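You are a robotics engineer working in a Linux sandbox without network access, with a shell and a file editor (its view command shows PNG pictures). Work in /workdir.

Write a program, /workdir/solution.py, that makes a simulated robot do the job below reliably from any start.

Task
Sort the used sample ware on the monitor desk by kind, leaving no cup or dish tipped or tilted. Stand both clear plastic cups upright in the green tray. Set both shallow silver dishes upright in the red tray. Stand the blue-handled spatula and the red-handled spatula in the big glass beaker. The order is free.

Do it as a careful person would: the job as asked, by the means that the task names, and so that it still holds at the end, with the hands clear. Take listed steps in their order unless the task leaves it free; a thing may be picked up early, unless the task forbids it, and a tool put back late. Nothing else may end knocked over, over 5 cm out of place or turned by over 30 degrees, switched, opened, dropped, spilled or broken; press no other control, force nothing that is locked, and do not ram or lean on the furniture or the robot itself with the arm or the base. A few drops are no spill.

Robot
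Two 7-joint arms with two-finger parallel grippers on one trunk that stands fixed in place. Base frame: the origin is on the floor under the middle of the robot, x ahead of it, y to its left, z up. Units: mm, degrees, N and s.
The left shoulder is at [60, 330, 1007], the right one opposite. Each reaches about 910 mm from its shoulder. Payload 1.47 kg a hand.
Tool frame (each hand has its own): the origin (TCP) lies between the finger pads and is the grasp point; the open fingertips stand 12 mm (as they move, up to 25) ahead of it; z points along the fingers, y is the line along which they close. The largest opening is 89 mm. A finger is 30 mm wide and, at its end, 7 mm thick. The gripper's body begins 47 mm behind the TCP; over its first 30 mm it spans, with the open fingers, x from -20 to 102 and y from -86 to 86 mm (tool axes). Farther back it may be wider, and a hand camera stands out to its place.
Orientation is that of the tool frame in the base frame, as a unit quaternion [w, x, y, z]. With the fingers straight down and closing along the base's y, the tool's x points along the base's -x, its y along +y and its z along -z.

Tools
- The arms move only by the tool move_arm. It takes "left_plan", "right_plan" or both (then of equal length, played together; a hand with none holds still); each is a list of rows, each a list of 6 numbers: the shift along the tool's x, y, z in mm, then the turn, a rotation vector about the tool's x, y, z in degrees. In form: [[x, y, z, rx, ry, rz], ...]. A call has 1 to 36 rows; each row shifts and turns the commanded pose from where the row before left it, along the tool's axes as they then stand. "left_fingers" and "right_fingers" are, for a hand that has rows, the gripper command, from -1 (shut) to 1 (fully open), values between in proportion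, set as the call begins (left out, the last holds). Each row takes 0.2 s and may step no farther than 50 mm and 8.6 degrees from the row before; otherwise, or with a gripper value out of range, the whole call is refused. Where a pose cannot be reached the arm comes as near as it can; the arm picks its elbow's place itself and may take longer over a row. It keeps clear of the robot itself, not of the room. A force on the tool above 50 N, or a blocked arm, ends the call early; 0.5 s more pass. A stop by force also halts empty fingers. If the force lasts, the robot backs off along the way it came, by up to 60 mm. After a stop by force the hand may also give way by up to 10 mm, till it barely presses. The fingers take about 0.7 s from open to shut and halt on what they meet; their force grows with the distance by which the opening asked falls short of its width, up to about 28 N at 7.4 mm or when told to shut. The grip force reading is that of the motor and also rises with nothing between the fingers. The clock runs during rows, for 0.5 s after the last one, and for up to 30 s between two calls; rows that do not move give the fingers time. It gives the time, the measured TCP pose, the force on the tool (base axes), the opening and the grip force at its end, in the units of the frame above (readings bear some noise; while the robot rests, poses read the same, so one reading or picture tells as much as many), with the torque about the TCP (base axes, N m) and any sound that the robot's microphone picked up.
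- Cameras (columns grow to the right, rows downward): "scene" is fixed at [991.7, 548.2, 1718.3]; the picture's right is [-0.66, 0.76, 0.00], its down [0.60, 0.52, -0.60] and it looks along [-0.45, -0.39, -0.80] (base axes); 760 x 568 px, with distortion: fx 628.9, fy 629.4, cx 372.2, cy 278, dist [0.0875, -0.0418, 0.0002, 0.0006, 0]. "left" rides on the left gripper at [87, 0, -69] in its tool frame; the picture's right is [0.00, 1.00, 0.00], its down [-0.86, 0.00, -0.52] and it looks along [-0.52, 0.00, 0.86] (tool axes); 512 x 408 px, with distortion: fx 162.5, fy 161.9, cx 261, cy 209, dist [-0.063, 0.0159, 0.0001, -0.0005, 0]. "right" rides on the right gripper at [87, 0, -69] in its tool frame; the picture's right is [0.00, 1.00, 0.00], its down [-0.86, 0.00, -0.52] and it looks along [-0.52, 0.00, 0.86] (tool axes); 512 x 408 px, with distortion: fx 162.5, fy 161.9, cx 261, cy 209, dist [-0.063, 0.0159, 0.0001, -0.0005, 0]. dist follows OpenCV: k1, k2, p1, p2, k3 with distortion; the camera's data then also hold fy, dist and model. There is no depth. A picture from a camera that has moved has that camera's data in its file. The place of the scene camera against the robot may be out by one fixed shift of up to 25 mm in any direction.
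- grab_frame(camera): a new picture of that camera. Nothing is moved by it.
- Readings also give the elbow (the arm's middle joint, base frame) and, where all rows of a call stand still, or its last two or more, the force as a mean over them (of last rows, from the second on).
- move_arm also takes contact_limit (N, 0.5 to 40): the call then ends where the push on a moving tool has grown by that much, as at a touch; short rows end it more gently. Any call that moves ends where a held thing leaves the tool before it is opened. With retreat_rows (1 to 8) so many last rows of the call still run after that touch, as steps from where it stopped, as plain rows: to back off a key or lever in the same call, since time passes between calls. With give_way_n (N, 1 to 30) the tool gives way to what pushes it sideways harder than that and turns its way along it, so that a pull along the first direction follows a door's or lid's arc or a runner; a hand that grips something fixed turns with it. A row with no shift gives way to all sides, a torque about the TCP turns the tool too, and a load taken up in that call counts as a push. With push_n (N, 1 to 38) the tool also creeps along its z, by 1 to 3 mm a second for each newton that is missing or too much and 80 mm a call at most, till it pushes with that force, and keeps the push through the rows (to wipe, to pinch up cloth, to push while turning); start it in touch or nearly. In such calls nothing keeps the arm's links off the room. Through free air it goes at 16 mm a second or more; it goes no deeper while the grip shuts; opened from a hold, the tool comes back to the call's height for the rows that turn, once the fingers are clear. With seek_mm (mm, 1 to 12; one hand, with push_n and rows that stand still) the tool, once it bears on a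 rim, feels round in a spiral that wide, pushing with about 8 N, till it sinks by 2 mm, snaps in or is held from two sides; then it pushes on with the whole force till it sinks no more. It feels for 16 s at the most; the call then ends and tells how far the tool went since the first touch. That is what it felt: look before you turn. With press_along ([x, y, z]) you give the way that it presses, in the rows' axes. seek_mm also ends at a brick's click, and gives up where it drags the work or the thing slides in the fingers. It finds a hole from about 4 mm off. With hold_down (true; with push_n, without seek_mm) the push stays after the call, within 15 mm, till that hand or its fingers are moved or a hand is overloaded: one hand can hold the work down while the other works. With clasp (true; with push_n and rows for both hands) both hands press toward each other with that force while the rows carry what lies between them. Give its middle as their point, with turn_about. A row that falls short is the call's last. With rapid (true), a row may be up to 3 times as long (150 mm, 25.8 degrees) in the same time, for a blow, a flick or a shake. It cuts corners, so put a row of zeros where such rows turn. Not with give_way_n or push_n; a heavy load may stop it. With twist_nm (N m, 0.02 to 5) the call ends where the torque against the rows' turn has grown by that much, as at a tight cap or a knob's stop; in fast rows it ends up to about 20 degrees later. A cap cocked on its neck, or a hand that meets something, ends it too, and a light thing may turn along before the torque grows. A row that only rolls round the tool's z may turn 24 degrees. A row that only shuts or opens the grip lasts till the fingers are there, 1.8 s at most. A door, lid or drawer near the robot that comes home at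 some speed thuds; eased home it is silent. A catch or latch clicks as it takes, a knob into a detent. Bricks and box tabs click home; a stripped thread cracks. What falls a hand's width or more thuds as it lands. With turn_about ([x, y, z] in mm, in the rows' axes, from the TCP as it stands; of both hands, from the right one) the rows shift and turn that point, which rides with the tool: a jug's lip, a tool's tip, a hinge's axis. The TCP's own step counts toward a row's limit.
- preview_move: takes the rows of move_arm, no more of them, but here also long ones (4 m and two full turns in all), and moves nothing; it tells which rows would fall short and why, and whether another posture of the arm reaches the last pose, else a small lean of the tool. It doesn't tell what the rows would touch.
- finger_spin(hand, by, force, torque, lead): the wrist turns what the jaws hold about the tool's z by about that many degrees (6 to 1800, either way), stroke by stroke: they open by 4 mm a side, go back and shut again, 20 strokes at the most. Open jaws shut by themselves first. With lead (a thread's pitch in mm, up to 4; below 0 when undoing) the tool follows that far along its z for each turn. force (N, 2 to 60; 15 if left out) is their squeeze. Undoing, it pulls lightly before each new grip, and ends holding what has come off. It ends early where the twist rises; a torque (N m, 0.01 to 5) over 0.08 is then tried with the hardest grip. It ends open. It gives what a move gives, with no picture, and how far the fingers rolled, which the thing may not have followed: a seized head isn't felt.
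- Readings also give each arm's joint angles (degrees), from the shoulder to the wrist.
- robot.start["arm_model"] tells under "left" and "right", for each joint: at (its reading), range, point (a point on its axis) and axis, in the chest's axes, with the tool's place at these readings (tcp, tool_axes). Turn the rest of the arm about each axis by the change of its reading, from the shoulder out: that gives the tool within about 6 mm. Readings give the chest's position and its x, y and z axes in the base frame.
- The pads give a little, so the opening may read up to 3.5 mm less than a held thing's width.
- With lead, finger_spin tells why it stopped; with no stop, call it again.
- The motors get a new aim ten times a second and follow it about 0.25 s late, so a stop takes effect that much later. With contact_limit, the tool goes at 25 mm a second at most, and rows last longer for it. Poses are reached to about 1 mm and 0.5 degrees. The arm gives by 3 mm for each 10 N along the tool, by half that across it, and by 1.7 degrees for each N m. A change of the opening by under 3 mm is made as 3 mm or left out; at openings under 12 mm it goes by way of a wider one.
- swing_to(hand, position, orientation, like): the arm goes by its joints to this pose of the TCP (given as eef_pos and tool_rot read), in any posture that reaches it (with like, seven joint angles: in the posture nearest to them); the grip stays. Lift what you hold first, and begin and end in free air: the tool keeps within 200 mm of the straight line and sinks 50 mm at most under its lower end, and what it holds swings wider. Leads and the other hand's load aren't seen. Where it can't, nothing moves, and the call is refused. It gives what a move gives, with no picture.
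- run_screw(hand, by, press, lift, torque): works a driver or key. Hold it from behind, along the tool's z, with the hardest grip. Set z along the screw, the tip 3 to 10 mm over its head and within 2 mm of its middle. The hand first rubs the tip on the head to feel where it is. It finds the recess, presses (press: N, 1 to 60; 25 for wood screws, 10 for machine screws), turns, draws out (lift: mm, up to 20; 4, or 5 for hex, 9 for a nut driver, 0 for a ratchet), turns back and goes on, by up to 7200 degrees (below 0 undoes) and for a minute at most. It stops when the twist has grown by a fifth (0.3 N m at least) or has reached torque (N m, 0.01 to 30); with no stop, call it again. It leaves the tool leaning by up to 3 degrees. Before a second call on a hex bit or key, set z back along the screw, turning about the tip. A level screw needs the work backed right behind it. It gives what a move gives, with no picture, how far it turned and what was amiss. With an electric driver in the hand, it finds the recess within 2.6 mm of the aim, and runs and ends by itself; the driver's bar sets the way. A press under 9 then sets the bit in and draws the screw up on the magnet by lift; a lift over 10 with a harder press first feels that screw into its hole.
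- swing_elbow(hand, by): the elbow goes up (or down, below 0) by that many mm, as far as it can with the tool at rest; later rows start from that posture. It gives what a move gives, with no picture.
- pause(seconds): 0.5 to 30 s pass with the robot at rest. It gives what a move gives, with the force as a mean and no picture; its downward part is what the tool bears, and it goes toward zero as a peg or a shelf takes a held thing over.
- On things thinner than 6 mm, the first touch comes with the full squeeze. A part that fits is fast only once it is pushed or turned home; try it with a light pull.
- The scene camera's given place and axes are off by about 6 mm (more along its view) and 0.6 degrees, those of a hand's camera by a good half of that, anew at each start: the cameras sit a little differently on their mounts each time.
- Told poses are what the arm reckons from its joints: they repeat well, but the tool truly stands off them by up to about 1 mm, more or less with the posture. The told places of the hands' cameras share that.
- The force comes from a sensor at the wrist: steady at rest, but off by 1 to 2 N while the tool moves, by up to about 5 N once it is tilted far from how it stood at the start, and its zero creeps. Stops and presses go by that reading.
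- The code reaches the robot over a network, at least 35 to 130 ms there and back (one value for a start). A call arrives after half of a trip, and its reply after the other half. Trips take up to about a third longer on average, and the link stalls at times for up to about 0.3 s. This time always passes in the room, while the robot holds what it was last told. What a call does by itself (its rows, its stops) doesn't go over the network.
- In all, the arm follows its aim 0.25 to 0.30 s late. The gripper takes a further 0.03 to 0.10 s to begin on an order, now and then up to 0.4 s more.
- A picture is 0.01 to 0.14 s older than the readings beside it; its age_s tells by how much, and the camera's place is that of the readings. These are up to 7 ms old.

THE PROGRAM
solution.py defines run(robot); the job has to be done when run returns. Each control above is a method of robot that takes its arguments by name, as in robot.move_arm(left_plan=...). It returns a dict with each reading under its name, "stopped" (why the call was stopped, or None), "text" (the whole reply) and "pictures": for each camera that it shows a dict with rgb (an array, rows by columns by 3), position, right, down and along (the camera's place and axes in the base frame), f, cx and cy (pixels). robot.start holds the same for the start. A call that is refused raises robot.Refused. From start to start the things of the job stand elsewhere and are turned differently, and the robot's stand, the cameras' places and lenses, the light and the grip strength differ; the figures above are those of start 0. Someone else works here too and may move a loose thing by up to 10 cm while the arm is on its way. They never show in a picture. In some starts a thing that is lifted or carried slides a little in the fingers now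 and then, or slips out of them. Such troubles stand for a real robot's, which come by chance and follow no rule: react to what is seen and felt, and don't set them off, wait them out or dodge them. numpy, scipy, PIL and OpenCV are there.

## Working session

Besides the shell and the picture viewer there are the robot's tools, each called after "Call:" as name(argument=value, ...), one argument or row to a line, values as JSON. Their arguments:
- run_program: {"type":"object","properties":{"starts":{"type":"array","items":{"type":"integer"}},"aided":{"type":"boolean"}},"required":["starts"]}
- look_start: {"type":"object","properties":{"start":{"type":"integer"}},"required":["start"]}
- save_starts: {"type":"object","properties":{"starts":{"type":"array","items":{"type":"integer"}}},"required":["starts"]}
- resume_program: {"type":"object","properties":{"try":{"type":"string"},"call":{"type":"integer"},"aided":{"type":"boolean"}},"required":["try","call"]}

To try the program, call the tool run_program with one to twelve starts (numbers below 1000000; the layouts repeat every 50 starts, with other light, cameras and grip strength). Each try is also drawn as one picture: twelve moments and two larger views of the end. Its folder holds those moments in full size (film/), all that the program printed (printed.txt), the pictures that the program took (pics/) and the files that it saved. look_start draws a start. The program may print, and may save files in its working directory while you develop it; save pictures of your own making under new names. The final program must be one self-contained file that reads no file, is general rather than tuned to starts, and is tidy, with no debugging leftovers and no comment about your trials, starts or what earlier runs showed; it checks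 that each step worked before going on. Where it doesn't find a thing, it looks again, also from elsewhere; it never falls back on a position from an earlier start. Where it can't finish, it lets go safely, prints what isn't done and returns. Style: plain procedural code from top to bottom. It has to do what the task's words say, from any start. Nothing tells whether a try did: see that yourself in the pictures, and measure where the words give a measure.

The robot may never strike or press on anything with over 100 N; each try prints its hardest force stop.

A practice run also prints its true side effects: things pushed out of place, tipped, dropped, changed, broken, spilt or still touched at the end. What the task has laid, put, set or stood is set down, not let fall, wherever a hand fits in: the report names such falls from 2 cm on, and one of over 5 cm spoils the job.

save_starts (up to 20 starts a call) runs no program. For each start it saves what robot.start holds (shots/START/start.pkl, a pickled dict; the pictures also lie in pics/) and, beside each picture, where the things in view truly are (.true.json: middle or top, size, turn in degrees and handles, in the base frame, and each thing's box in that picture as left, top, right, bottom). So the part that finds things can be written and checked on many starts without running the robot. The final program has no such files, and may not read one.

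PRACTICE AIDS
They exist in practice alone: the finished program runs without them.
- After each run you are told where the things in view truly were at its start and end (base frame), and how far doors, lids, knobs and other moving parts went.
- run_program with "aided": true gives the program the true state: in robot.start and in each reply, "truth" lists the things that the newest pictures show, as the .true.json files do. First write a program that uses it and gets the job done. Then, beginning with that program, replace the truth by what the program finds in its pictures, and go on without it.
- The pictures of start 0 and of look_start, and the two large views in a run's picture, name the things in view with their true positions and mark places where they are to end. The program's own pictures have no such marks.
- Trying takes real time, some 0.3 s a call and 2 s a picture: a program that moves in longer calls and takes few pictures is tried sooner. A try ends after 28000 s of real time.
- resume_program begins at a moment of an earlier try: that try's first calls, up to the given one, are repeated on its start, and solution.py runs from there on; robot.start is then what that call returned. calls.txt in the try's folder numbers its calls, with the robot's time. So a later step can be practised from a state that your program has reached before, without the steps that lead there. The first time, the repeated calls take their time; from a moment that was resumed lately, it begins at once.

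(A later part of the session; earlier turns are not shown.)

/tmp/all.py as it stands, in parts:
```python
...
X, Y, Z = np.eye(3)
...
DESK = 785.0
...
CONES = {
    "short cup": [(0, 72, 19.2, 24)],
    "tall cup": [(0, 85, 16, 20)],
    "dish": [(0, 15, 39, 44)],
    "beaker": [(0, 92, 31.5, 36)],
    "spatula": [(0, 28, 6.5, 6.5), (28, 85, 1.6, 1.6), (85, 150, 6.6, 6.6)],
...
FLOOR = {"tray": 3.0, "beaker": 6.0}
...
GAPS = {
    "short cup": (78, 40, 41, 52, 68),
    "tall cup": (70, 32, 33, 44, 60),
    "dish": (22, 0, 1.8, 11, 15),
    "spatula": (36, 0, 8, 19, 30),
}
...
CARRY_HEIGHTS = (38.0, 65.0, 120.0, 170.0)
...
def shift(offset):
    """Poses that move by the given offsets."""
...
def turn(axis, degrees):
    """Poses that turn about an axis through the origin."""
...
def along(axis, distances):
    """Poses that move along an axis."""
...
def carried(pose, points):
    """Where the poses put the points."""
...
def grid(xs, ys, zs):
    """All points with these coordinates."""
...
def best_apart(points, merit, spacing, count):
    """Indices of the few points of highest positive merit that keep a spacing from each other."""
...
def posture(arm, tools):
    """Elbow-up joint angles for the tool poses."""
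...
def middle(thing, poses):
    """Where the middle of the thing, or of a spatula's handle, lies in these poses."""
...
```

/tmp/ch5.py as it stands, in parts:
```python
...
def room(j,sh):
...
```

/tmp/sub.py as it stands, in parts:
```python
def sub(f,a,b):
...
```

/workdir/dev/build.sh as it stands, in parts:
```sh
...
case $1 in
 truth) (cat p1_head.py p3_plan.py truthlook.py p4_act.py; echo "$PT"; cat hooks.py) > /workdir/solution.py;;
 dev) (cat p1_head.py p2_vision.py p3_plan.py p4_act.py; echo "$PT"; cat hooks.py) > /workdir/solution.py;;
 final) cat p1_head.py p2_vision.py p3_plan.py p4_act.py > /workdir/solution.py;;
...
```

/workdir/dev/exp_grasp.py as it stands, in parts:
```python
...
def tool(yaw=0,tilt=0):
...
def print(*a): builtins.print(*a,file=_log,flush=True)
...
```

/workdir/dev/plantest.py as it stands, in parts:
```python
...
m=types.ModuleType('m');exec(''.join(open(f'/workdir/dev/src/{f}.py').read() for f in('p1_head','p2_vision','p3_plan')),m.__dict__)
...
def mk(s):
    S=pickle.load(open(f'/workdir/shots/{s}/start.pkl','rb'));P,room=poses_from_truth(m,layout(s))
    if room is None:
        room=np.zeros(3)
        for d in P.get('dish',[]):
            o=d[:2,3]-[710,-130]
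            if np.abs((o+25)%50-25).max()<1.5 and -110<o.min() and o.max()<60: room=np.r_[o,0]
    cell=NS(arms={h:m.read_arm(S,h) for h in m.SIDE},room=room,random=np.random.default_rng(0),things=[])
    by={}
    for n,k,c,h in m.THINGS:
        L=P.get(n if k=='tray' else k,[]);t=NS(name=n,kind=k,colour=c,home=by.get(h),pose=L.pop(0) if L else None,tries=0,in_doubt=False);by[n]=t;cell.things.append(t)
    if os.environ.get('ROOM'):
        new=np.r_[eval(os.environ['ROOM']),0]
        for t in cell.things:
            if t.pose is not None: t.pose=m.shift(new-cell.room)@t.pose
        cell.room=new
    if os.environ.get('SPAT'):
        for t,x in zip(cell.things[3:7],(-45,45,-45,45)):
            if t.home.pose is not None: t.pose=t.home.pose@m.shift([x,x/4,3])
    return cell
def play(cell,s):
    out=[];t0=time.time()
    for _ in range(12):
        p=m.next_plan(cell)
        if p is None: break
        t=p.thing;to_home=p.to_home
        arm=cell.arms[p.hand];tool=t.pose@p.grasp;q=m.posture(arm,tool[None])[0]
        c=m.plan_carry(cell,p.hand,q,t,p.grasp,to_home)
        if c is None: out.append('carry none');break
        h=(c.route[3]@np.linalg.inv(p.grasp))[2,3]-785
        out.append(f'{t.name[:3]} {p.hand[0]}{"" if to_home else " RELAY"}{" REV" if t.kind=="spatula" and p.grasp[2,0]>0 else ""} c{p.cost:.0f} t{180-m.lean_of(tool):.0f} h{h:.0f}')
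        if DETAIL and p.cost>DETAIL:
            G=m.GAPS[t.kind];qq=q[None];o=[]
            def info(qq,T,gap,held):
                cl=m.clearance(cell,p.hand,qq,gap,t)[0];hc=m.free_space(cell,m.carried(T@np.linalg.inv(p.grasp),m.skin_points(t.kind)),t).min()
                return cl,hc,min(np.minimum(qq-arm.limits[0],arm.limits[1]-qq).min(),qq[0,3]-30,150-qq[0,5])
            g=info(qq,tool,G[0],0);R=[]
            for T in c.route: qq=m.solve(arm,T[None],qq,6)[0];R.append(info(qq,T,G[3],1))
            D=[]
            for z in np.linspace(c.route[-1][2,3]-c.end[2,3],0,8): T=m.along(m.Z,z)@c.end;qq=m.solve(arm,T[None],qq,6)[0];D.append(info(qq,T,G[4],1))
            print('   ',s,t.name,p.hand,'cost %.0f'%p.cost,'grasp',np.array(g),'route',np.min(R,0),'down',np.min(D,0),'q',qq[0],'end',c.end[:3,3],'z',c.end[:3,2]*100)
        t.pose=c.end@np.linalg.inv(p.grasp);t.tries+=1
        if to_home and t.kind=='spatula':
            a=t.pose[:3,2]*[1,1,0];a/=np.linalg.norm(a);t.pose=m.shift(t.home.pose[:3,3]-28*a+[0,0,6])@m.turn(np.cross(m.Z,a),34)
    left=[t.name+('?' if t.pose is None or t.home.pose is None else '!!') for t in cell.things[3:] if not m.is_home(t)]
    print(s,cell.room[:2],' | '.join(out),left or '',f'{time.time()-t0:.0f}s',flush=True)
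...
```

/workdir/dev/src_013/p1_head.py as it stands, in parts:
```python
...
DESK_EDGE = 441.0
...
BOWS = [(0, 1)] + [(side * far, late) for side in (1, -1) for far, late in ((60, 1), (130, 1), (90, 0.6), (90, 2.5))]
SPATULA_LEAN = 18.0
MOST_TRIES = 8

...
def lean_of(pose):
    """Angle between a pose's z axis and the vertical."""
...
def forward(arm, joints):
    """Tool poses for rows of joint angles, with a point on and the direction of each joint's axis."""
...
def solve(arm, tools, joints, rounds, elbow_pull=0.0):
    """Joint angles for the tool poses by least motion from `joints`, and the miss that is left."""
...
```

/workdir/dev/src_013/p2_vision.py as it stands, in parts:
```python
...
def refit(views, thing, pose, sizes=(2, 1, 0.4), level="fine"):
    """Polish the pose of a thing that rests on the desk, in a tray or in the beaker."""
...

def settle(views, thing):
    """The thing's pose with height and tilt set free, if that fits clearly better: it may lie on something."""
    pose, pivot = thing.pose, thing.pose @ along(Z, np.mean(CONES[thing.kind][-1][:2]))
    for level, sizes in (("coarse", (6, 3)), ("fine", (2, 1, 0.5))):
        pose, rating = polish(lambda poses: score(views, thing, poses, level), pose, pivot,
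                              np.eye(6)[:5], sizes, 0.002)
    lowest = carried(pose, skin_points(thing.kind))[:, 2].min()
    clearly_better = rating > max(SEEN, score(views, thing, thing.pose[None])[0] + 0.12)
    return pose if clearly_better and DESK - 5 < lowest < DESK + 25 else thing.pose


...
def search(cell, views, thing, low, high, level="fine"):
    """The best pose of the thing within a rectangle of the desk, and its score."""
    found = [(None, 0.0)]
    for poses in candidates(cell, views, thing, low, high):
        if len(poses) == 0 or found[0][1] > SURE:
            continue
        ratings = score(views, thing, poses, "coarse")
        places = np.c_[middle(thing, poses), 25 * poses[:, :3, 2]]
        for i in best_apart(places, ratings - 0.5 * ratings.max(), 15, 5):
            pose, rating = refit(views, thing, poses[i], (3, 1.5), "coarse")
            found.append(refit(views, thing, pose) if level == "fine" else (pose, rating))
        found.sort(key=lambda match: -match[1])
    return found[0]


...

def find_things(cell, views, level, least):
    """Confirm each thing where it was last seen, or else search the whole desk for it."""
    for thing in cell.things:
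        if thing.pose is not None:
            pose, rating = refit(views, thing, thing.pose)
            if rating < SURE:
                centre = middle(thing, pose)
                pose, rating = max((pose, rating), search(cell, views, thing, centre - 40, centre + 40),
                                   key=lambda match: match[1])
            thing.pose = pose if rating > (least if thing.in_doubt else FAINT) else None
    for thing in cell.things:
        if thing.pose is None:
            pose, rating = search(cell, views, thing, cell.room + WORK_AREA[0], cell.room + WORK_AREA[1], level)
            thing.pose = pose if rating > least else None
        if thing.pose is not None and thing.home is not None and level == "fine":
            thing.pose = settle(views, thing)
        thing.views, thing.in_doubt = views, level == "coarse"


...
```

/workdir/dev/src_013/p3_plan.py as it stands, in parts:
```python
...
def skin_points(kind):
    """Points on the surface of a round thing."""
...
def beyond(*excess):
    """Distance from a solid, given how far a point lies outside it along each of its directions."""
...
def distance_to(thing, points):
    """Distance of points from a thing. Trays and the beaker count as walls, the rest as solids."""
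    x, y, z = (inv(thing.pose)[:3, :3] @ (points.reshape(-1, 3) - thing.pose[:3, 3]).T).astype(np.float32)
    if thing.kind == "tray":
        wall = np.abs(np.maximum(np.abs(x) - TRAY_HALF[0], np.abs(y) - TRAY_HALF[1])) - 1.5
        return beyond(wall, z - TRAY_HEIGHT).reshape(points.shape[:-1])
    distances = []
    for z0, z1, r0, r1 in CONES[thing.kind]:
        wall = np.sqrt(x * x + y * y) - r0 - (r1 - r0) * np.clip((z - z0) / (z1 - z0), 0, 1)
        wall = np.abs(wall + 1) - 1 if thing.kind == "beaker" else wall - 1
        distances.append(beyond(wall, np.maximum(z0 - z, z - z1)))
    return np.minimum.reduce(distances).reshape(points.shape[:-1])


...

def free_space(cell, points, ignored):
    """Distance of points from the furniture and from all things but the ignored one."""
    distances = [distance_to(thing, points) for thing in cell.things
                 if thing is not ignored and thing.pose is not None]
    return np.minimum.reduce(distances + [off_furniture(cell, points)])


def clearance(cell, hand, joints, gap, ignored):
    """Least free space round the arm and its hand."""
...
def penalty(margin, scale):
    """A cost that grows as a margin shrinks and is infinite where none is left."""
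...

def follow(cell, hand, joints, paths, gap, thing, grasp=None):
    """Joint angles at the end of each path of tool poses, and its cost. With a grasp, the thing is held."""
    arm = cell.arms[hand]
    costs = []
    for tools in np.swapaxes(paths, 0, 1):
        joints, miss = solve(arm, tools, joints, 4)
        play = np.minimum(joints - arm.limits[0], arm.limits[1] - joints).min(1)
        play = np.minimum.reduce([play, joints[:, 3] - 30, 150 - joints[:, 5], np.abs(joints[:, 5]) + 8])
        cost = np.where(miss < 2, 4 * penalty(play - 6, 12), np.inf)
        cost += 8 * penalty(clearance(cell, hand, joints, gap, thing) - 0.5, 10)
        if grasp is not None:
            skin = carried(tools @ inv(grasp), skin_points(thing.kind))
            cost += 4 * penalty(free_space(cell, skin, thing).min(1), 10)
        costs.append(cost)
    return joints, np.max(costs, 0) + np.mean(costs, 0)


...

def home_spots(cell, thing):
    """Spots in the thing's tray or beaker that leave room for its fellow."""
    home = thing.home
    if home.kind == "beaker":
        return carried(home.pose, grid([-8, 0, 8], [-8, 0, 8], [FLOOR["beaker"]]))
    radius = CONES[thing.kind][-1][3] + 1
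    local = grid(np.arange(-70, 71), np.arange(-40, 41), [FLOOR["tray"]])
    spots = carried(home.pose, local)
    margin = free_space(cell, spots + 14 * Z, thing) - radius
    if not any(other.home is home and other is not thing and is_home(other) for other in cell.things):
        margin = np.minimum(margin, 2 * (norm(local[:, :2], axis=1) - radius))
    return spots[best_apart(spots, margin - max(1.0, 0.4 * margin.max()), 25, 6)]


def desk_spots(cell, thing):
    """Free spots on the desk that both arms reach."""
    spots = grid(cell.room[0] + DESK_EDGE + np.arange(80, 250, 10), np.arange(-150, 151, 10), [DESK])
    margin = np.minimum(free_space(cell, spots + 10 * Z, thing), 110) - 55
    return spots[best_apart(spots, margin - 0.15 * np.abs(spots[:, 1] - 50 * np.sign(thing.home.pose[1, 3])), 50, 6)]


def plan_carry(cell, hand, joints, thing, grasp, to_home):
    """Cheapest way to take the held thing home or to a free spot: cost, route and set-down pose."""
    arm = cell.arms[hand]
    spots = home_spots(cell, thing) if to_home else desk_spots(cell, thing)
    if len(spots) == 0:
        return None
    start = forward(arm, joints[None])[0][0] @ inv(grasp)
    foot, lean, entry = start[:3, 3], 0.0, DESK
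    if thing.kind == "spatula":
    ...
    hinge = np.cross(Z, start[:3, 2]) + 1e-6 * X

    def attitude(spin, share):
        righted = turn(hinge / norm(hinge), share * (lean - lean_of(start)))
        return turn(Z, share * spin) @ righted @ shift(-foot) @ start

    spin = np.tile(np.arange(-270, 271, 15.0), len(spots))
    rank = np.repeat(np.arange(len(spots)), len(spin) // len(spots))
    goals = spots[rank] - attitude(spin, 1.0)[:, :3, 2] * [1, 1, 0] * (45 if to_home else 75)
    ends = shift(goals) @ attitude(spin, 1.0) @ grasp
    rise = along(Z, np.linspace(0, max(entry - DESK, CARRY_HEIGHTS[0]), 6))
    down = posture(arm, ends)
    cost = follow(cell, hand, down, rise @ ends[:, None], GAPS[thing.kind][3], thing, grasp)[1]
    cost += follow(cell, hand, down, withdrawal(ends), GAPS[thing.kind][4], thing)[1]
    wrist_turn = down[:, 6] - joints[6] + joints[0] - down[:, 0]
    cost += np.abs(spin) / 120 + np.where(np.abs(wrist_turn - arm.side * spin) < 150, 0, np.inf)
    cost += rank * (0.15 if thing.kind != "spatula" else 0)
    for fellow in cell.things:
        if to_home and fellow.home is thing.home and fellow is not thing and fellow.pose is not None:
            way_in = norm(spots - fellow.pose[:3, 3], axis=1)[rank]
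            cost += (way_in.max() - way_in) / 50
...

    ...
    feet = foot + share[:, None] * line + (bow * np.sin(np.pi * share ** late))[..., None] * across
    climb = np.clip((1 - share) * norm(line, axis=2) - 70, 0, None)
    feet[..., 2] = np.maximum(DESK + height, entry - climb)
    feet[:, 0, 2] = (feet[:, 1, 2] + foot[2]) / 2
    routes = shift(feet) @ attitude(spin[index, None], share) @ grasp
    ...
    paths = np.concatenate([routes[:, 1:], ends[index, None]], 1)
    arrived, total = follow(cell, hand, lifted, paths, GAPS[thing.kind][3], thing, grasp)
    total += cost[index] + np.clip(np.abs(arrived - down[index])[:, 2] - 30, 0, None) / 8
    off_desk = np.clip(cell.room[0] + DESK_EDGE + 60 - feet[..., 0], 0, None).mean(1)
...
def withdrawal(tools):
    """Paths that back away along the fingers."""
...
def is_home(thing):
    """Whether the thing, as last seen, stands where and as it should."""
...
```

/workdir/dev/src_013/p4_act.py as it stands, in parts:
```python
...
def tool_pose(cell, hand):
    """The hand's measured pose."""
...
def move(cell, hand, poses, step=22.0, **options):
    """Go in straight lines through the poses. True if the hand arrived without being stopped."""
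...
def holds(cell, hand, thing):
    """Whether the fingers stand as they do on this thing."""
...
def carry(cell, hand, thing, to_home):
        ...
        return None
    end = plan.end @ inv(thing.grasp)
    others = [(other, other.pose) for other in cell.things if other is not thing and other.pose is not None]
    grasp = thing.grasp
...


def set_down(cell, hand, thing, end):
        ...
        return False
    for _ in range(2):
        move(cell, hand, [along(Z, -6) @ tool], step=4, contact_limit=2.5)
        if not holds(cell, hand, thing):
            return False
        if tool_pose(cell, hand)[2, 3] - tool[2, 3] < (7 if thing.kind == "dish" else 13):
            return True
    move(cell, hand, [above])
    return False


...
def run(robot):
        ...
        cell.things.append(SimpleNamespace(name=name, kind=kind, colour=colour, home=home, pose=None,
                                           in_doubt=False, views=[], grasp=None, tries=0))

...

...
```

```bash
cd /workdir; export OMP_NUM_THREADS=1 OPENBLAS_NUM_THREADS=1; cat > /tmp/e3.py <<'E'
exec(open('/tmp/sub.py').read())
# cups
sub('p2_vision.py','''def settle(views, thing):''','''def home_in(views, thing, pose, level):
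    """Refit from a rough pose, down to the given level of detail."""
    pose, rating = refit(views, thing, pose, (3, 1.5), "coarse")
    return refit(views, thing, pose) if level == "fine" else (pose, rating)


def settle(views, thing):''')
sub('p2_vision.py','''        for i in best_apart(places, ratings - 0.5 * ratings.max(), 15, 5):
            pose, rating = refit(views, thing, poses[i], (3, 1.5), "coarse")
            found.append(refit(views, thing, pose) if level == "fine" else (pose, rating))
''','''        found += [home_in(views, thing, poses[i], level)
                  for i in best_apart(places, ratings - 0.5 * ratings.max(), 15, 5)]
''')
sub('p2_vision.py','''def find_things(cell, views, level, least):''','''def tell_cups_apart(cell, views, level):
    """Exchange the two cups if they fit each other's places better than their own."""
    cups = [thing for thing in cell.things if "cup" in thing.kind]
    kept, exchanged = ([(None, 0.0) if place.pose is None else home_in(views, cup, place.pose, level)
                        for cup, place in zip(cups, places)] for places in (cups, cups[::-1]))
    if exchanged[0][1] + exchanged[1][1] > kept[0][1] + kept[1][1] + 0.05:
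        for cup, (pose, _) in zip(cups, exchanged):
            cup.pose = pose


def find_things(cell, views, level, least):''')
sub('p2_vision.py','''            thing.pose = pose if rating > least else None
        if thing.pose is not None and thing.home''','''            thing.pose = pose if rating > least else None
    tell_cups_apart(cell, views, level)
    for thing in cell.things:
        if thing.pose is not None and thing.home''')
# solid beaker, load cost
sub('p3_plan.py','''Trays and the beaker count as walls, the rest as solids.''','''A tray counts as its walls, the rest as solids.''')
sub('p3_plan.py','''        wall = np.abs(wall + 1) - 1 if thing.kind == "beaker" else wall - 1
        distances.append(beyond(wall, np.maximum''','''        distances.append(beyond(wall - 1, np.maximum''')
sub('p3_plan.py','''def free_space(cell, points, ignored):
    """Distance of points from the furniture and from all things but the ignored one."""
    distances = [distance_to(thing, points) for thing in cell.things
                 if thing is not ignored and thing.pose is not None]''','''def free_space(cell, points, *ignored):
    """Distance of points from the furniture and from all things but the ignored ones."""
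    distances = [distance_to(thing, points) for thing in cell.things
                 if thing.pose is not None and not any(thing is other for other in ignored)]''')
sub('p3_plan.py','''def follow(cell, hand, joints, paths, gap, thing, grasp=None):
    """Joint angles at the end of each path of tool poses, and its cost. With a grasp, the thing is held."""''','''def follow(cell, hand, joints, paths, gap, ignored):
    """Joint angles at the end of each path of tool poses, and its cost."""''')
sub('p3_plan.py','''        cost += 8 * penalty(clearance(cell, hand, joints, gap, thing) - 0.5, 10)
        if grasp is not None:
            skin = carried(tools @ inv(grasp), skin_points(thing.kind))
            cost += 4 * penalty(free_space(cell, skin, thing).min(1), 10)
        costs.append(cost)
    return joints, np.max(costs, 0) + np.mean(costs, 0)
''','''        costs.append(cost + 8 * penalty(clearance(cell, hand, joints, gap, ignored) - 0.5, 10))
    return joints, np.max(costs, 0) + np.mean(costs, 0)


def load_cost(cell, thing, paths, ignored=None):
    """Cost of each path of a held thing's poses, by how near it comes to other things."""
    costs = 4 * penalty(free_space(cell, carried(paths, skin_points(thing.kind)), thing, ignored).min(2), 10)
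    return costs.max(1) + costs.mean(1)
''')
sub('p3_plan.py','''        return carried(home.pose, grid([-8, 0, 8], [-8, 0, 8], [FLOOR["beaker"]]))''','''        return carried(home.pose, FLOOR["beaker"] * Z[None])''')
sub('p3_plan.py','''def desk_spots(cell, thing):''','''def into_beaker(cell, thing, poses):
    """The poses of a spatula, each shifted to where it goes in farthest from the glass and its fellow."""
    _, height, foot_radius, top_radius = CONES["beaker"][0]
    poses = shift(grid(np.arange(-24, 25, 4), np.arange(-24, 25, 4), [0]))[:, None] @ poses
    spine = carried(poses, grid([0], [0], [0, 14, 28, 50, 70, 88, 105, 125, 145]))
    girth = np.array([7, 6.5, 6.5, 2, 2, 6.5, 6.5, 6.5, 6.5])
    x, y, z = np.moveaxis(spine - thing.home.pose[:3, 3], -1, 0)
    glass = beyond(foot_radius + (top_radius - foot_radius) * z / height - 1 - np.hypot(x, y), z - height)
    margin = (glass - girth).min(2)
    inside = margin > 2
    for fellow in cell.things:
        if fellow.home is thing.home and fellow is not thing and is_home(fellow):
            way_in = spine[inside] + grid([0], [0], np.arange(0, 120, 10))[:, None, None]
            margin[inside] = np.minimum(margin[inside], (distance_to(fellow, way_in) - girth).min((0, 2)))
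    return poses[margin.argmax(0), np.arange(poses.shape[1])], margin.max(0)


def desk_spots(cell, thing):''')
sub('p3_plan.py','''    goals = spots[rank] - attitude(spin, 1.0)[:, :3, 2] * [1, 1, 0] * (45 if to_home else 75)
    ends = shift(goals) @ attitude(spin, 1.0) @ grasp
    rise = along(Z, np.linspace(0, max(entry - DESK, CARRY_HEIGHTS[0]), 6))
    down = posture(arm, ends)
    cost = follow(cell, hand, down, rise @ ends[:, None], GAPS[thing.kind][3], thing, grasp)[1]
''','''    placed, cost, entered = shift(spots[rank]) @ attitude(spin, 1.0), 0.15 * rank, None
    if thing.kind == "spatula" and to_home:
        placed, margin = into_beaker(cell, thing, placed)
        cost, entered = 16 * penalty(margin + 3, 6), thing.home
    elif thing.kind == "spatula":
        placed = placed @ along(Z, -75)
    goals, ends = placed[:, :3, 3], placed @ grasp
    rise = along(Z, np.linspace(0, max(entry - DESK, CARRY_HEIGHTS[0]), 6))
    down = posture(arm, ends)
    cost += load_cost(cell, thing, rise @ placed[:, None], entered)
    cost += follow(cell, hand, down, rise @ ends[:, None], GAPS[thing.kind][3], thing)[1]
''')
sub('p3_plan.py','''    cost += rank * (0.15 if thing.kind != "spatula" else 0)
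''','''    cost += sum(12 * np.exp(-norm(goals - snag, axis=1) / 12) for snag in thing.snags)
''')
sub('p3_plan.py','''    climb = np.clip((1 - share) * norm(line, axis=2) - 70, 0, None)
    feet[..., 2] = np.maximum(DESK + height, entry - climb)
''','''    gone, to_go = (np.clip(part * norm(line, axis=2) - 70, 0, None) for part in (share, 1 - share))
    feet[..., 2] = np.maximum(DESK + height, np.maximum(foot[2] - gone, entry - to_go))
''')
sub('p3_plan.py','''    arrived, total = follow(cell, hand, lifted, paths, GAPS[thing.kind][3], thing, grasp)
''','''    arrived, total = follow(cell, hand, lifted, paths, GAPS[thing.kind][3], thing)
    total += load_cost(cell, thing, routes[:, 1:] @ inv(grasp))
''')
sub('p4_act.py','''    for _ in range(2):
        move(cell, hand, [along(Z, -6) @ tool], step=4, contact_limit=2.5)
        if not holds(cell, hand, thing):
            return False
        if tool_pose(cell, hand)[2, 3] - tool[2, 3] < (7 if thing.kind == "dish" else 13):
            return True
    move(cell, hand, [above])
''','''    slack = {"dish": 7, "spatula": min(13 + 8 * len(thing.snags), 35)}.get(thing.kind, 13)
    for _ in range(2):
        move(cell, hand, [along(Z, -6) @ tool], step=4, contact_limit=2.5)
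        if not holds(cell, hand, thing):
            return False
        if tool_pose(cell, hand)[2, 3] - tool[2, 3] < slack:
            return True
    thing.snags.append(end[:3, 3])
    move(cell, hand, [above])
''')
sub('p4_act.py','''views=[], grasp=None, tries=0))''','''views=[], grasp=None, tries=0, snags=[]))''')
E
python /tmp/e3.py; sed -i 's/tries=0,in_doubt=False/tries=0,in_doubt=False,snags=[]/' dev/vt.py dev/plantest.py; sed -n '/^def plan_carry/,/^def withdrawal/p' dev/src/p3_plan.py
(python dev/plantest.py 0 1 2 3 4 5 6 7 8 9 10 11 12 13 14 > /tmp/o1 & python dev/plantest.py 15 16 17 18 19 20 21 22 23 24 25 26 27 28 29 > /tmp/o2; wait) ; cat /tmp/o1 /tmp/o2
```

```text
< truncated: earlier output is in /tmp/bash_jobs.1000/55ea42dca557/stdout >
o take the held thing home or to a free spot: cost, route and set-down pose."""
    arm = cell.arms[hand]
    spots = home_spots(cell, thing) if to_home else desk_spots(cell, thing)
    if len(spots) == 0:
        return None
    start = forward(arm, joints[None])[0][0] @ inv(grasp)
    foot, lean, entry = start[:3, 3], 0.0, DESK
    if thing.kind == "spatula":
        lean, entry = (SPATULA_LEAN, DESK + 115) if to_home else (90.0, DESK)
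        spots = spots + (0 if to_home else 6) * Z
    hinge = np.cross(Z, start[:3, 2]) + 1e-6 * X

    def attitude(spin, share):
        righted = turn(hinge / norm(hinge), share * (lean - lean_of(start)))
        return turn(Z, share * spin) @ righted @ shift(-foot) @ start

    spin = np.tile(np.arange(-270, 271, 15.0), len(spots))
    rank = np.repeat(np.arange(len(spots)), len(spin) // len(spots))
    placed, cost, entered = shift(spots[rank]) @ attitude(spin, 1.0), 0.15 * rank, None
    if thing.kind == "spatula" and to_home:
        placed, margin = into_beaker(cell, thing, placed)
        cost, entered = 16 * penalty(margin + 3, 6), thing.home
    elif thing.kind == "spatula":
        placed = placed @ along(Z, -75)
    goals, ends = placed[:, :3, 3], placed @ grasp
    rise = along(Z, np.linspace(0, max(entry - DESK, CARRY_HEIGHTS[0]), 6))
    down = posture(arm, ends)
    cost += load_cost(cell, thing, rise @ placed[:, None], entered)
    cost += follow(cell, hand, down, rise @ ends[:, None], GAPS[thing.kind][3], thing)[1]
    cost += follow(cell, hand, down, withdrawal(ends), GAPS[thing.kind][4], thing)[1]
    wrist_turn = down[:, 6] - joints[6] + joints[0] - down[:, 0]
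    cost += np.abs(spin) / 120 + np.where(np.abs(wrist_turn - arm.side * spin) < 150, 0, np.inf)
    cost += sum(12 * np.exp(-norm(goals - snag, axis=1) / 12) for snag in thing.snags)
    for fellow in cell.things:
        if to_home and fellow.home is thing.home and fellow is not thing and fellow.pose is not None:
            way_in = norm(spots - fellow.pose[:3, 3], axis=1)[rank]
            cost += (way_in.max() - way_in) / 50
    best = [i for i in np.argsort(cost)[:6] if np.isfinite(cost[i])]
    if not best:
        return None

    ways = np.array([(i, height, *bow) for i in best for height in CARRY_HEIGHTS for bow in BOWS])
    index, height, bow, late = ways[:, 0].astype(int), ways[:, 1:2], ways[:, 2:3], ways[:, 3:]
    share = np.r_[0, np.linspace(0, 1, 15)]
    line = (goals[index] - foot)[:, None] * [1, 1, 0]
    across = np.cross(Z, line) / (norm(line, axis=2, keepdims=True) + 30)
    feet = foot + share[:, None] * line + (bow * np.sin(np.pi * share ** late))[..., None] * across
    gone, to_go = (np.clip(part * norm(line, axis=2) - 70, 0, None) for part in (share, 1 - share))
    feet[..., 2] = np.maximum(DESK + height, np.maximum(foot[2] - gone, entry - to_go))
    feet[:, 0, 2] = (feet[:, 1, 2] + foot[2]) / 2
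    routes = shift(feet) @ attitude(spin[index, None], share) @ grasp
    lifted = solve(arm, routes[:, 0], np.tile(joints, (len(routes), 1)), 4)[0]
    paths = np.concatenate([routes[:, 1:], ends[index, None]], 1)
    arrived, total = follow(cell, hand, lifted, paths, GAPS[thing.kind][3], thing)
    total += load_cost(cell, thing, routes[:, 1:] @ inv(grasp))
    total += cost[index] + np.clip(np.abs(arrived - down[index])[:, 2] - 30, 0, None) / 8
    off_desk = np.clip(cell.room[0] + DESK_EDGE + 60 - feet[..., 0], 0, None).mean(1)
    total += (height[:, 0] - CARRY_HEIGHTS[0]) / (5 if "cup" in thing.kind else 20)
    below = middle(thing, routes @ inv(grasp)) * [1, 1, 0] + (DESK + 8) * Z
    over_things = (free_space(cell, below, thing) < 45).mean(1) * norm(line[:, 0], axis=1)
    total += np.abs(bow[:, 0]) / 200 + off_desk / 5 + over_things / 80
    way = total.argmin()
    if not np.isfinite(total[way]):
        return None
    return SimpleNamespace(cost=total[way], route=routes[way, 1:], end=ends[index[way]],
                           spot=spots[rank[index[way]]])


def withdrawal(tools):
Still running in the background as job /tmp/bash_jobs.1000/55ea42dca557 (pid 11774).
```

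```bash
sleep 100; cat /tmp/o1 /tmp/o2
```

```text
0 [0. 0.] tal l c6 t25 h38 | sho l c6 t10 h38 | sec r c8 t20 h65 | fir r c16 t20 h65 | red l c11 t45 h38 | blu r c28 t30 h38  43s
1 [   0. -100.] tal l c8 t10 h38 | sho l c6 t10 h38 | fir r c9 t20 h65 | sec r c14 t20 h65 | blu r c13 t30 h38 | red r c25 t0 h38  36s
2 [0. 0.] tal l c5 t10 h38 | sho l c6 t10 h38 | sec r c8 t20 h65 | fir r c17 t20 h38 | red l c14 t15 h38 | blu l RELAY c4 t20 h38 | blu l c22 t30 h38  47s
3 [0. 0.] tal l c6 t10 h38 | sho l c5 t10 h38 | fir r c10 t20 h65 | sec r c14 t20 h38 | blu l c14 t15 h41 | red l c28 t0 h38  33s
4 [   0. -100.] tal l c8 t10 h38 | sho l c5 t10 h38 | sec r c9 t20 h65 | fir r c16 t20 h38 | red l c13 t0 h38 | blu l c26 t0 h38  37s
5 [0. 0.] tal l c7 t10 h38 | sho l c6 t10 h38 | sec r c9 t20 h65 | fir r c20 t20 h38 | blu l c22 t0 h38 | red l c23 t15 h38  42s
6 [0. 0.] tal l c6 t10 h38 | sho l c6 t10 h38 | sec r c8 t20 h65 | fir r c18 t20 h65 | red l c14 t15 h38 | blu r RELAY c6 t20 h38 | blu l REV c38 t0 h65  52s
7 [0. 0.] tal l c7 t10 h38 | sho l c7 t10 h38 | sec r c7 t20 h65 | fir r c16 t20 h38 | blu l c12 t15 h38 | red l c32 t0 h38  41s
8 [0. 0.] tal l c7 t10 h38 | sho l c7 t10 h38 | sec r c8 t20 h65 | fir r c20 t20 h38 | red l c14 t0 h38 | blu l c29 t0 h38  44s
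9 [  0. -50.] tal l c5 t10 h38 | sho l c5 t10 h38 | sec r c8 t20 h65 | fir r c15 t20 h38 | blu l c9 t45 h38 | red l c24 t15 h38  39s
10 [   0. -100.] tal l c9 t25 h38 | sho l c6 t10 h38 | sec r c9 t20 h65 | fir r c17 t20 h38 | red l c13 t0 h38 | blu l c35 t0 h38  30s
11 [0. 0.] tal l c6 t10 h38 | sho l c6 t10 h38 | sec r c8 t20 h65 | fir r c15 t20 h65 | red l c11 t15 h38 | blu l c26 t0 h38  35s
12 [  0. -50.] tal l c6 t10 h38 | sho l c8 t10 h38 | sec r c9 t20 h65 | fir r c18 t20 h38 | blu l c8 t45 h38 | red r c38 t15 h38  36s
13 [0. 0.] tal l c6 t25 h38 | sho l c6 t10 h38 | fir r c10 t20 h65 | sec r c12 t20 h65 | blu l c10 t30 h38 | red l c23 t15 h38  36s
14 [  0. -50.] tal l c5 t10 h38 | sho l c6 t10 h38 | sec r c9 t20 h65 | fir r c20 t20 h38 | blu l c15 t0 h38 | red l c40 t0 h38  33s
15 [0. 0.] tal l c5 t40 h38 | sho l c6 t10 h38 | sec r c8 t20 h65 | fir r c18 t20 h38 | red l c11 t15 h38 | blu r c21 t30 h38  46s
16 [   0. -100.] sho l c7 t10 h38 | tal l c10 t25 h38 | fir r c9 t20 h65 | sec r c17 t20 h38 | red l c9 t30 h113 | blu l c18 t45 h38  39s
17 [0. 0.] tal l c7 t10 h38 | sho l c5 t10 h38 | sec r c9 t20 h65 | fir r c20 t20 h65 | red l c13 t15 h67 | blu l c23 t0 h38  36s
18 [  0. -50.] tal l c8 t10 h38 | sho l c6 t10 h38 | sec r c8 t20 h65 | fir r c18 t20 h38 | red l c8 t45 h38 | blu r RELAY c3 t0 h38 | blu l c23 t15 h38  44s
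19 [   0. -100.] tal l c7 t40 h38 | sho l c6 t10 h38 | sec r c7 t20 h65 | fir r c17 t20 h38 | red l c10 t45 h38 | blu r RELAY c2 t30 h38 | blu l c25 t15 h38  59s
20 [0. 0.] tal l c8 t10 h38 | sho l c7 t10 h38 | sec r c9 t20 h65 | fir r c16 t20 h65 | blu l c19 t0 h38 | red l REV c40 t0 h38  38s
21 [0. 0.] tal l c7 t10 h38 | sho l c6 t10 h38 | sec r c8 t20 h65 | fir r c22 t20 h38 | blu l c19 t0 h38 | red l c32 t0 h38  43s
22 [-50. -50.] tal l c8 t10 h38 | sho l c6 t10 h38 | sec r c11 t20 h65 | fir r c16 t20 h38 | red l c12 t15 h86 | blu l c27 t0 h38  50s
23 [  0. -50.] tal l c9 t25 h38 | sho l c6 t10 h38 | sec r c9 t20 h65 | fir r c14 t20 h38 | red l c15 t15 h38 | blu l c24 t0 h38  37s
24 [-50. -50.] tal l c7 t10 h38 | sho r c7 t10 h38 | sec r c8 t20 h65 | fir r c19 t20 h38 | red l c8 t45 h38 | blu l c24 t0 h38  37s
25 [   0. -100.] tal l c9 t10 h38 | sho l c9 t10 h38 | fir r c9 t20 h65 | sec r c17 t20 h65 | red l c10 t15 h38 | blu r RELAY c5 t20 h38 | blu l REV c39 t0 h65  39s
26 [0. 0.] tal l c7 t10 h38 | sho l c6 t10 h38 | sec r c8 t20 h65 | fir r c16 t20 h38 | red l c14 t15 h38 | blu l c24 t0 h38  38s
27 [0. 0.] tal l c7 t10 h38 | sho l c6 t10 h38 | sec r c8 t20 h65 | fir r c17 t20 h65 | red l c11 t15 h38 | blu l c33 t0 h38  35s
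28 [0. 0.] tal l c7 t10 h38 | sho l c7 t10 h38 | fir r c10 t20 h65 | sec r c13 t20 h65 | blu l c14 t0 h38 | red l c32 t0 h38  28s
29 [0. 0.] tal l c6 t10 h38 | sho l c6 t10 h38 | sec r c8 t20 h65 | fir r c16 t20 h38 | red l c9 t30 h38 | blu l c19 t30 h38  41s
```

```bash
cd /workdir; export OMP_NUM_THREADS=1 OPENBLAS_NUM_THREADS=1; cat > /tmp/t29.py <<'E'
import sys; sys.path.insert(0,'/workdir/dev')
from plantest import *
from numpy.linalg import norm,inv
cell=mk(0);b=cell.things[2];red,blue=cell.things[7:9]
red.pose=b.pose@m.turn(m.Z,0);red.pose=m.shift(b.pose[:3,3]+[-30,8,7])@m.turn(m.Z,-8)@m.turn(m.Y,34)
for lean in (0,6,12,18,24):
    P=m.shift(b.pose[:3,3]+[0,0,6])@m.turn(m.Z,np.arange(0,360,20))@m.turn(m.Y,lean)
    Q,mg=m.into_beaker(cell,blue,P);print(lean,mg)
E
python /tmp/t29.py; SPAT=1 DETAIL=18 python dev/plantest.py 0 3 7 10 14 21 27
```

```text
0 [8. 8. 8. 8. 8. 8. 8. 8. 8. 8. 8. 8. 8. 8. 8. 8. 8. 8.]
6 [8. 7. 7. 7. 8. 8. 8. 8. 8. 8. 8. 7. 7. 7. 7. 7. 7. 8.]
12 [6. 4. 4. 6. 5. 6. 6. 8. 8. 7. 5. 3. 2. 2. 2. 3. 4. 6.]
18 [4. 2. 2. 3. 4. 4. 4. 5. 6. 4. 3. 2. 2. 2. 2. 2. 2. 4.]
24 [2. 1. 1. 2. 2. 3. 4. 4. 4. 2. 1. 1. 2. 2. 2. 2. 1. 1.]
    0 blue spatula right cost 28 grasp [ 47. 118.  61.] route [62. 21. 23.] down [ 16. -25.  39.] q [ 72.  46. -25.  76.  60.  31. 122.] end [502. 314. 926.] z [ 20.  64. -74.]
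0 [0. 0.] red l c11 t45 h38 | blu r c28 t30 h38  11s
    3 red spatula left cost 28 grasp [ 44. 102.  31.] route [38. 21. 29.] down [ 12. -29.  66.] q [ 53.  43. -39.  97. -83.  35. -49.] end [751. 188. 913.] z [ 81.  50. -31.]
3 [0. 0.] blu l c14 t15 h41 | red l c28 t0 h38  8s
    7 red spatula left cost 28 grasp [ 48. 164.  20.] route [59. 21. 20.] down [ 14. -27.  69.] q [ 46.  33. -43. 112. -98.  34. -37.] end [708. 352. 913.] z [ 72.  62. -31.]
7 [0. 0.] blu l c13 t15 h38 | red l c28 t0 h38  7s
    10 blue spatula left cost 35 grasp [ 48. 101.  30.] route [52. 21. 28.] down [  7. -25.  65.] q [ 56.  42. -35.  97. -67.  53. -54.] end [706. 198. 913.] z [ 64.  71. -31.]
10 [   0. -100.] red l c13 t0 h38 | blu l c35 t0 h38  7s
    14 red spatula left cost 40 grasp [ 47. 149.  21.] route [50. 21. 21.] down [  9. -24.  70.] q [ 55.  41. -41. 100. -87.  33. -45.] end [739. 190. 913.] z [ 82.  48. -31.]
14 [  0. -50.] blu l c15 t0 h38 | red l c40 t0 h38  8s
    21 blue spatula left cost 19 grasp [48. 29. 37.] route [17. 21. 37.] down [ 15. -32.  54.] q [-7. 43.  1. 86. 89. 62. 55.] end [772. 234. 913.] z [ 46. -83. -31.]
    21 red spatula left cost 32 grasp [ 48. 160.  12.] route [23. 21. 12.] down [ 13. -28.  63.] q [  -0.   38.   23.   98. -112.   59.  -51.] end [766. 244. 913.] z [ 80.  52. -31.]
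21 [0. 0.] blu l c19 t0 h38 | red l c32 t0 h38  8s
    27 blue spatula left cost 29 grasp [ 48. 118.  14.] route [41. 21. 14.] down [ 14. -26.  63.] q [  50.   30.  -46.  117. -100.   36.  -35.] end [682. 364. 913.] z [ 71.  64. -31.]
27 [0. 0.] red l c11 t15 h38 | blu l c29 t0 h38  8s
```

```bash
cd /workdir; export OMP_NUM_THREADS=1 OPENBLAS_NUM_THREADS=1; cat > /tmp/e4.py <<'E'
exec(open('/tmp/sub.py').read())
s=open('/workdir/dev/src/p3_plan.py').read()
a=s.index('def plan_carry(');b=s.index('def withdrawal(')
new='''def attitude(start, lean, spin, share=1.0):
    """The start pose moved to the origin, then brought to a lean and spun about the vertical, or part of the way."""
    hinge = np.cross(Z, start[:3, 2]) + 1e-6 * X
    righted = turn(hinge / norm(hinge), share * (lean - lean_of(start)))
    return turn(Z, share * spin) @ righted @ shift(-start[:3, 3]) @ start


def set_downs(cell, hand, joints, thing, grasp, to_home):
    """The few cheapest ways to set the held thing down, at home or on a free spot of the desk."""
    arm = cell.arms[hand]
    spots = home_spots(cell, thing) if to_home else desk_spots(cell, thing)
    if len(spots) == 0:
        return []
    leans = [0] if thing.kind != "spatula" else SPATULA_LEANS if to_home else [90]
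    rank, lean, spin = grid(range(len(spots)), leans, np.arange(-270, 271, 15)).T
    spots = spots[rank.astype(int)]
    placed = shift(spots) @ attitude(forward(arm, joints[None])[0][0] @ inv(grasp), lean, spin)
    cost, entry, entered = 0.15 * rank + np.abs(spin) / 120, CARRY_HEIGHTS[0], None
    if thing.kind == "spatula" and to_home:
        placed, margin = into_beaker(cell, thing, placed)
        cost, entry, entered = cost + 16 * penalty(margin + 3, 6), OVER_BEAKER, thing.home
    elif thing.kind == "spatula":
        placed = along(Z, 6) @ placed @ along(Z, -75)

    tools, rise = placed @ grasp, along(Z, np.linspace(0, entry, 6))
    down = posture(arm, tools)
    cost += load_cost(cell, thing, rise @ placed[:, None], entered)
    cost += follow(cell, hand, down, rise @ tools[:, None], GAPS[thing.kind][3], thing)[1]
    cost += follow(cell, hand, down, withdrawal(tools), GAPS[thing.kind][4], thing)[1]
    wrist_turn = down[:, 6] - joints[6] + joints[0] - down[:, 0]
    cost += np.where(np.abs(wrist_turn - arm.side * spin) < 150, 0, np.inf)
    cost += sum(12 * np.exp(-norm(placed[:, :3, 3] - snag, axis=1) / 12) for snag in thing.snags)
    for fellow in fellows(cell, thing) if to_home else []:
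        away = norm(spots - fellow.pose[:3, 3], axis=1)
        cost += (away.max() - away) / 50
    return [SimpleNamespace(cost=cost[i], spot=spots[i], lean=lean[i], spin=spin[i], pose=placed[i],
                            joints=down[i], entry=entry)
            for i in np.argsort(cost)[:6] if np.isfinite(cost[i])]


def routes_to(start, end):
    """Paths of a thing's poses from a start to over a set-down, with each one's height and bow."""
    height, bow, late = np.array([(height, *bow) for height in CARRY_HEIGHTS for bow in BOWS]).T[..., None]
    share = np.linspace(0, 1, 15)
    line = (end.pose - start)[:3, 3] * [1, 1, 0]
    across = np.cross(Z, line) / (norm(line) + 30)
    feet = start[:3, 3] + share[:, None] * line + (bow * np.sin(np.pi * share ** late))[..., None] * across
    gone, to_go = (np.clip(part * norm(line) - 70, 0, None) for part in (share, 1 - share))
    feet[..., 2] = np.maximum(DESK + height, np.maximum(start[2, 3] - gone, DESK + end.entry - to_go))
    return shift(feet) @ attitude(start, end.lean, end.spin, share), height[:, 0], bow[:, 0]


def plan_carry(cell, hand, joints, thing, grasp, to_home):
    """Cheapest set-down for the held thing, with the route of tool poses that leads over it."""
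    ends = set_downs(cell, hand, joints, thing, grasp, to_home)
    if not ends:
        return None
    start = forward(cell.arms[hand], joints[None])[0][0] @ inv(grasp)
    routes, height, bow = map(np.concatenate, zip(*[routes_to(start, end) for end in ends]))
    ends = [end for end in ends for _ in range(len(routes) // len(ends))]
    paths = np.concatenate([routes, [[end.pose] for end in ends]], 1) @ grasp
    lifted = solve(cell.arms[hand], paths[:, 0], np.tile(joints, (len(paths), 1)), 4)[0]
    arrived, cost = follow(cell, hand, lifted, paths, GAPS[thing.kind][3], thing)
    cost += load_cost(cell, thing, routes) + [end.cost for end in ends]

    elbow_drift = np.abs(arrived[:, 2] - [end.joints[2] for end in ends])
    off_desk = np.clip(cell.room[0] + DESK_EDGE + 60 - routes[..., 0, 3], 0, None).mean(1)
    below = middle(thing, routes) * [1, 1, 0] + (DESK + 8) * Z
    over_things = (free_space(cell, below, thing) < 45).mean(1) * norm(below[:, -1] - below[:, 0], axis=1)
    cost += np.clip(elbow_drift - 30, 0, None) / 8 + off_desk / 5 + over_things / 80 + np.abs(bow) / 200
    cost += (height - CARRY_HEIGHTS[0]) / (5 if "cup" in thing.kind else 20)
    way = cost.argmin()
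    if not np.isfinite(cost[way]):
        return None
    return SimpleNamespace(cost=cost[way], route=paths[way, :-1], end=ends[way].pose, spot=ends[way].spot)


'''
open('/workdir/dev/src/p3_plan.py','w').write(s[:a]+new+s[b:])
sub('p3_plan.py','''def home_spots(cell, thing):''','''def fellows(cell, thing):
    """The other things in sight that belong in the same tray or beaker."""
    return [other for other in cell.things if other.home is thing.home and other is not thing and other.pose is not None]


def home_spots(cell, thing):''')
sub('p3_plan.py','''    if not any(other.home is home and other is not thing and is_home(other) for other in cell.things):''','''    if not any(map(is_home, fellows(cell, thing))):''')
sub('p3_plan.py','''    for fellow in cell.things:
        if fellow.home is thing.home and fellow is not thing and is_home(fellow):
            way_in = spine[inside] + grid([0], [0], np.arange(0, 120, 10))[:, None, None]
            margin[inside] = np.minimum(margin[inside], (distance_to(fellow, way_in) - girth).min((0, 2)))
''','''    for fellow in filter(is_home, fellows(cell, thing)):
        way_in = spine[inside] + grid([0], [0], np.arange(0, OVER_BEAKER, 10))[:, None, None]
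        margin[inside] = np.minimum(margin[inside], (distance_to(fellow, way_in) - girth).min((0, 2)))
''')
sub('p1_head.py','''SPATULA_LEAN = 18.0
''','''OVER_BEAKER = 115.0
SPATULA_LEANS = (5.0, 12.0, 19.0)
''')
sub('p4_act.py','''    end = plan.end @ inv(thing.grasp)
    others''','''    end = plan.end
    others''')
E
python /tmp/e4.py; sed -i 's/t.pose=c.end@np.linalg.inv(p.grasp)/t.pose=c.end/; s/        h=(c.route\[3\]/        L=m.lean_of(c.end);E=c.end@p.grasp;h=(c.route[3]/; s/ h{h:.0f}/ h{h:.0f} L{L:.0f}/; s/c.route\[-1\]\[2,3\]-c.end\[2,3\],0,8): T=m.along(m.Z,z)@c.end/c.route[-1][2,3]-E[2,3],0,8): T=m.along(m.Z,z)@E/' dev/plantest.py
(SPAT=1 python dev/plantest.py 0 1 2 3 4 5 6 7 8 9 10 11 12 13 14 > /tmp/o1 & SPAT=1 python dev/plantest.py 15 16 17 18 19 20 21 22 23 24 25 26 27 28 29 > /tmp/o2; wait) ; cat /tmp/o1 /tmp/o2
```

```text
0 [0. 0.] red l c9 t30 h38 L5 | blu r c22 t45 h38 L5  16s
1 [   0. -100.] red r c10 t0 h38 L5 | blu r c17 t30 h38 L5  14s
2 [0. 0.] red l c8 t30 h38 L5 | blu l RELAY c4 t20 h38 L90 | blu l c15 t30 h38 L5  17s
3 [0. 0.] blu l c13 t15 h38 L5 | red l c22 t0 h38 L5  11s
4 [   0. -100.] red l c10 t0 h38 L5 | blu l c17 t0 h38 L5  6s
5 [0. 0.] red l c13 t15 h38 L5 | blu l c17 t15 h38 L5  14s
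6 [0. 0.] red l c10 t15 h38 L5 | blu l c47 t20 h65 L19  9s
7 [0. 0.] blu l c12 t15 h38 L5 | red l c23 t0 h38 L5  10s
8 [0. 0.] red l c7 t30 h38 L5 | blu l c20 t0 h38 L5  10s
9 [  0. -50.] blu l c7 t45 h38 L5 | red l c19 t15 h38 L5  15s
10 [   0. -100.] red l c10 t0 h38 L5 | blu l c19 t0 h38 L5  10s
11 [0. 0.] red l c9 t15 h38 L5 | blu l c18 t0 h38 L5  8s
12 [  0. -50.] blu l c6 t30 h38 L5 | red r c20 t30 h38 L5  13s
13 [0. 0.] blu l c7 t45 h38 L5 | red l c16 t15 h38 L5  13s
14 [  0. -50.] blu l c11 t0 h38 L5 | red l c23 t0 h38 L5  11s
15 [0. 0.] red r c9 t15 h38 L5 | blu r c17 t15 h38 L5  13s
16 [   0. -100.] red l c9 t30 h111 L5 | blu l c14 t45 h38 L5  15s
17 [0. 0.] red l c11 t15 h64 L5 | blu l c17 t0 h38 L5  12s
18 [  0. -50.] red l c6 t30 h38 L5 | blu r RELAY c3 t0 h38 L90 | blu l c18 t15 h38 L5  19s
19 [   0. -100.] red l c7 t45 h38 L5 | blu r RELAY c2 t30 h38 L90 | blu l c22 t15 h38 L5  21s
20 [0. 0.] blu l c15 t0 h38 L5 | red l REV c31 t0 h65 L5  11s
21 [0. 0.] blu l c15 t0 h38 L5 | red l c28 t0 h38 L5  12s
22 [-50. -50.] red l c9 t15 h83 L5 | blu l c19 t0 h38 L5  9s
23 [  0. -50.] red l c10 t0 h38 L5 | blu l c21 t0 h38 L5  9s
24 [-50. -50.] red l c7 t30 h38 L5 | blu l c19 t0 h38 L12  9s
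25 [   0. -100.] red l c8 t15 h38 L5 | blu r RELAY c5 t20 h38 L90 | blu l REV c34 t0 h65 L5  14s
26 [0. 0.] red l c9 t15 h38 L5 | blu l c20 t0 h38 L12  8s
27 [0. 0.] red l c11 t15 h38 L12 | blu l c27 t0 h38 L12  10s
28 [0. 0.] blu l c11 t0 h38 L5 | red l c17 t0 h38 L5  8s
29 [0. 0.] red l c7 t45 h38 L5 | blu l c13 t15 h38 L5  11s
```

```bash
cd /workdir; for s in 54 56 59 60; do ls -la --time-style=full-iso runs/013_start$s | tail -5 | awk '{print $5,$7,$9}' | tr '\n' ' '; echo; tail -3 runs/013_start$s/log.txt | cut -c1-200; done; for s in 50 51 52 53 55 57 58 61; do ls -la --time-style=full-iso runs/013_start$s/solution.py runs/013_start$s/log.txt | awk '{print $7}' | cut -c1-8| tr '\n' ' '; tail -1 runs/013_start$s/log.txt; done; dmesg 2>/dev/null | tail -3; cat /sys/fs/cgroup/memory.events 2>/dev/null
```

```text
12288 12:58:54.262139493 .link 12679 12:58:54.270139493 log.txt 4096 12:58:54.252000541 pics 0 12:44:16.433081370 printed.txt 58556 12:44:15.716644679 solution.py 
 #166 pic 54 right 
 #167 t312 swin r [480, -40, 1020] [35, -10, 1, 127, -10, 39, 23] gap 14.7  
 #168 pic 55 right 
4096 12:59:00.278139493 .link 3818 12:59:00.298139493 log.txt 4096 12:59:00.266785479 pics 0 12:45:18.546139493 printed.txt 58556 12:45:17.734131609 solution.py 
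 #59 t141 move l [664, 79, 899]  gap 69.9  
 #60 t143 move l [668, 75, 858]  gap 69.9  
 #61 pic 21 left 
4096 12:58:55.578139493 .link 9029 12:58:56.158139493 log.txt 4096 12:58:55.564836917 pics 0 12:46:27.434429871 printed.txt 58556 12:46:26.673354560 solution.py 
 #115 pic 35 right 
    ~ first dish  MOVED 69 (493,-316,796 l0) r0.65 e2
< put first dish home=True doubt=False (2s)
4096 12:56:59.190139493 .link 2652 12:56:59.214139493 log.txt 4096 12:56:59.178139493 pics 0 12:45:19.066139493 printed.txt 58556 12:45:18.339870172 solution.py 
 #47 pic 17 right 
 #48 t93 swin r [600, -19, 1000] [29, 22, -1, 85, 4, 64, -23] gap 88.8  
 #49 pic 18 right 
13:13:48 12:44:14 cpu 165
13:17:19 12:46:24 cpu 192
13:15:53 12:46:23 cpu 156
13:13:33 12:44:14 cpu 154
13:12:58 12:44:11 cpu 156
13:19:03 12:46:24 cpu 169
13:14:51 12:45:18 cpu 171
14:04:49 12:45:17 cpu 696
```

```bash
cd /workdir; for s in 50 51 52 53 54 55 56 57 58 59 60; do echo == $s; grep -h "SLID\|DOUBT\|False\|None\|REFUSED\|heard\|home=False" runs/013_start$s/log.txt | grep -v "plan_pick\|doubt=False\|< survey" | cut -c1-170 | head -20; grep -c "> survey" runs/013_start$s/log.txt; done
```

```text
== 50
2
== 51
2
== 52
 > carry left red spatula False
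 < carry left red spatula False [518.2  -3.2 791. ] (2s)
2
== 53
    ~ SLID tall cup 8 lean 2
    ~ red spatula DOUBT  (771,157,890 l34) r0.01 e1
    ~ red spatula DOUBT  (771,157,890 l34) r0.00 e1
    ~ red spatula DOUBT  (771,157,890 l34) r0.00 e1
    ~ red spatula DOUBT  (771,157,890 l34) r0.00 e1
 < carry left blue spatula True None (2s)
    ~ beaker DOUBT  (755,187,831 l0) r0.14 e1
2
== 54
    ~ red spatula DOUBT  (487,-148,791 l90) r-0.14 e2
    ~ red spatula DOUBT  (487,-148,791 l90) r0.00 e2
    ~ red spatula DOUBT  (487,-148,791 l90) r0.00 e2
     ~ red spatula DOUBT  (487,-148,791 l90) r0.14 e2
     ~ red spatula DOUBT  (487,-148,791 l90) r0.00 e2
    ~ red spatula DOUBT  (487,-148,791 l90) r-0.17 e2
 < carry right first dish True None (1s)
< put first dish home=False doubt=True (1s)
3
== 55
 < carry left red spatula True None (2s)
2
== 56
    ~ short cup DOUBT  (550,-36,821 l0) r0.11 e166
1
== 57
< put tall cup home=False doubt=True (1s)
    ~ short cup DOUBT  (585,382,824 l0) r0.34 e2
4
== 58
< take second dish False (1s)
2
== 59
1
== 60
1
```

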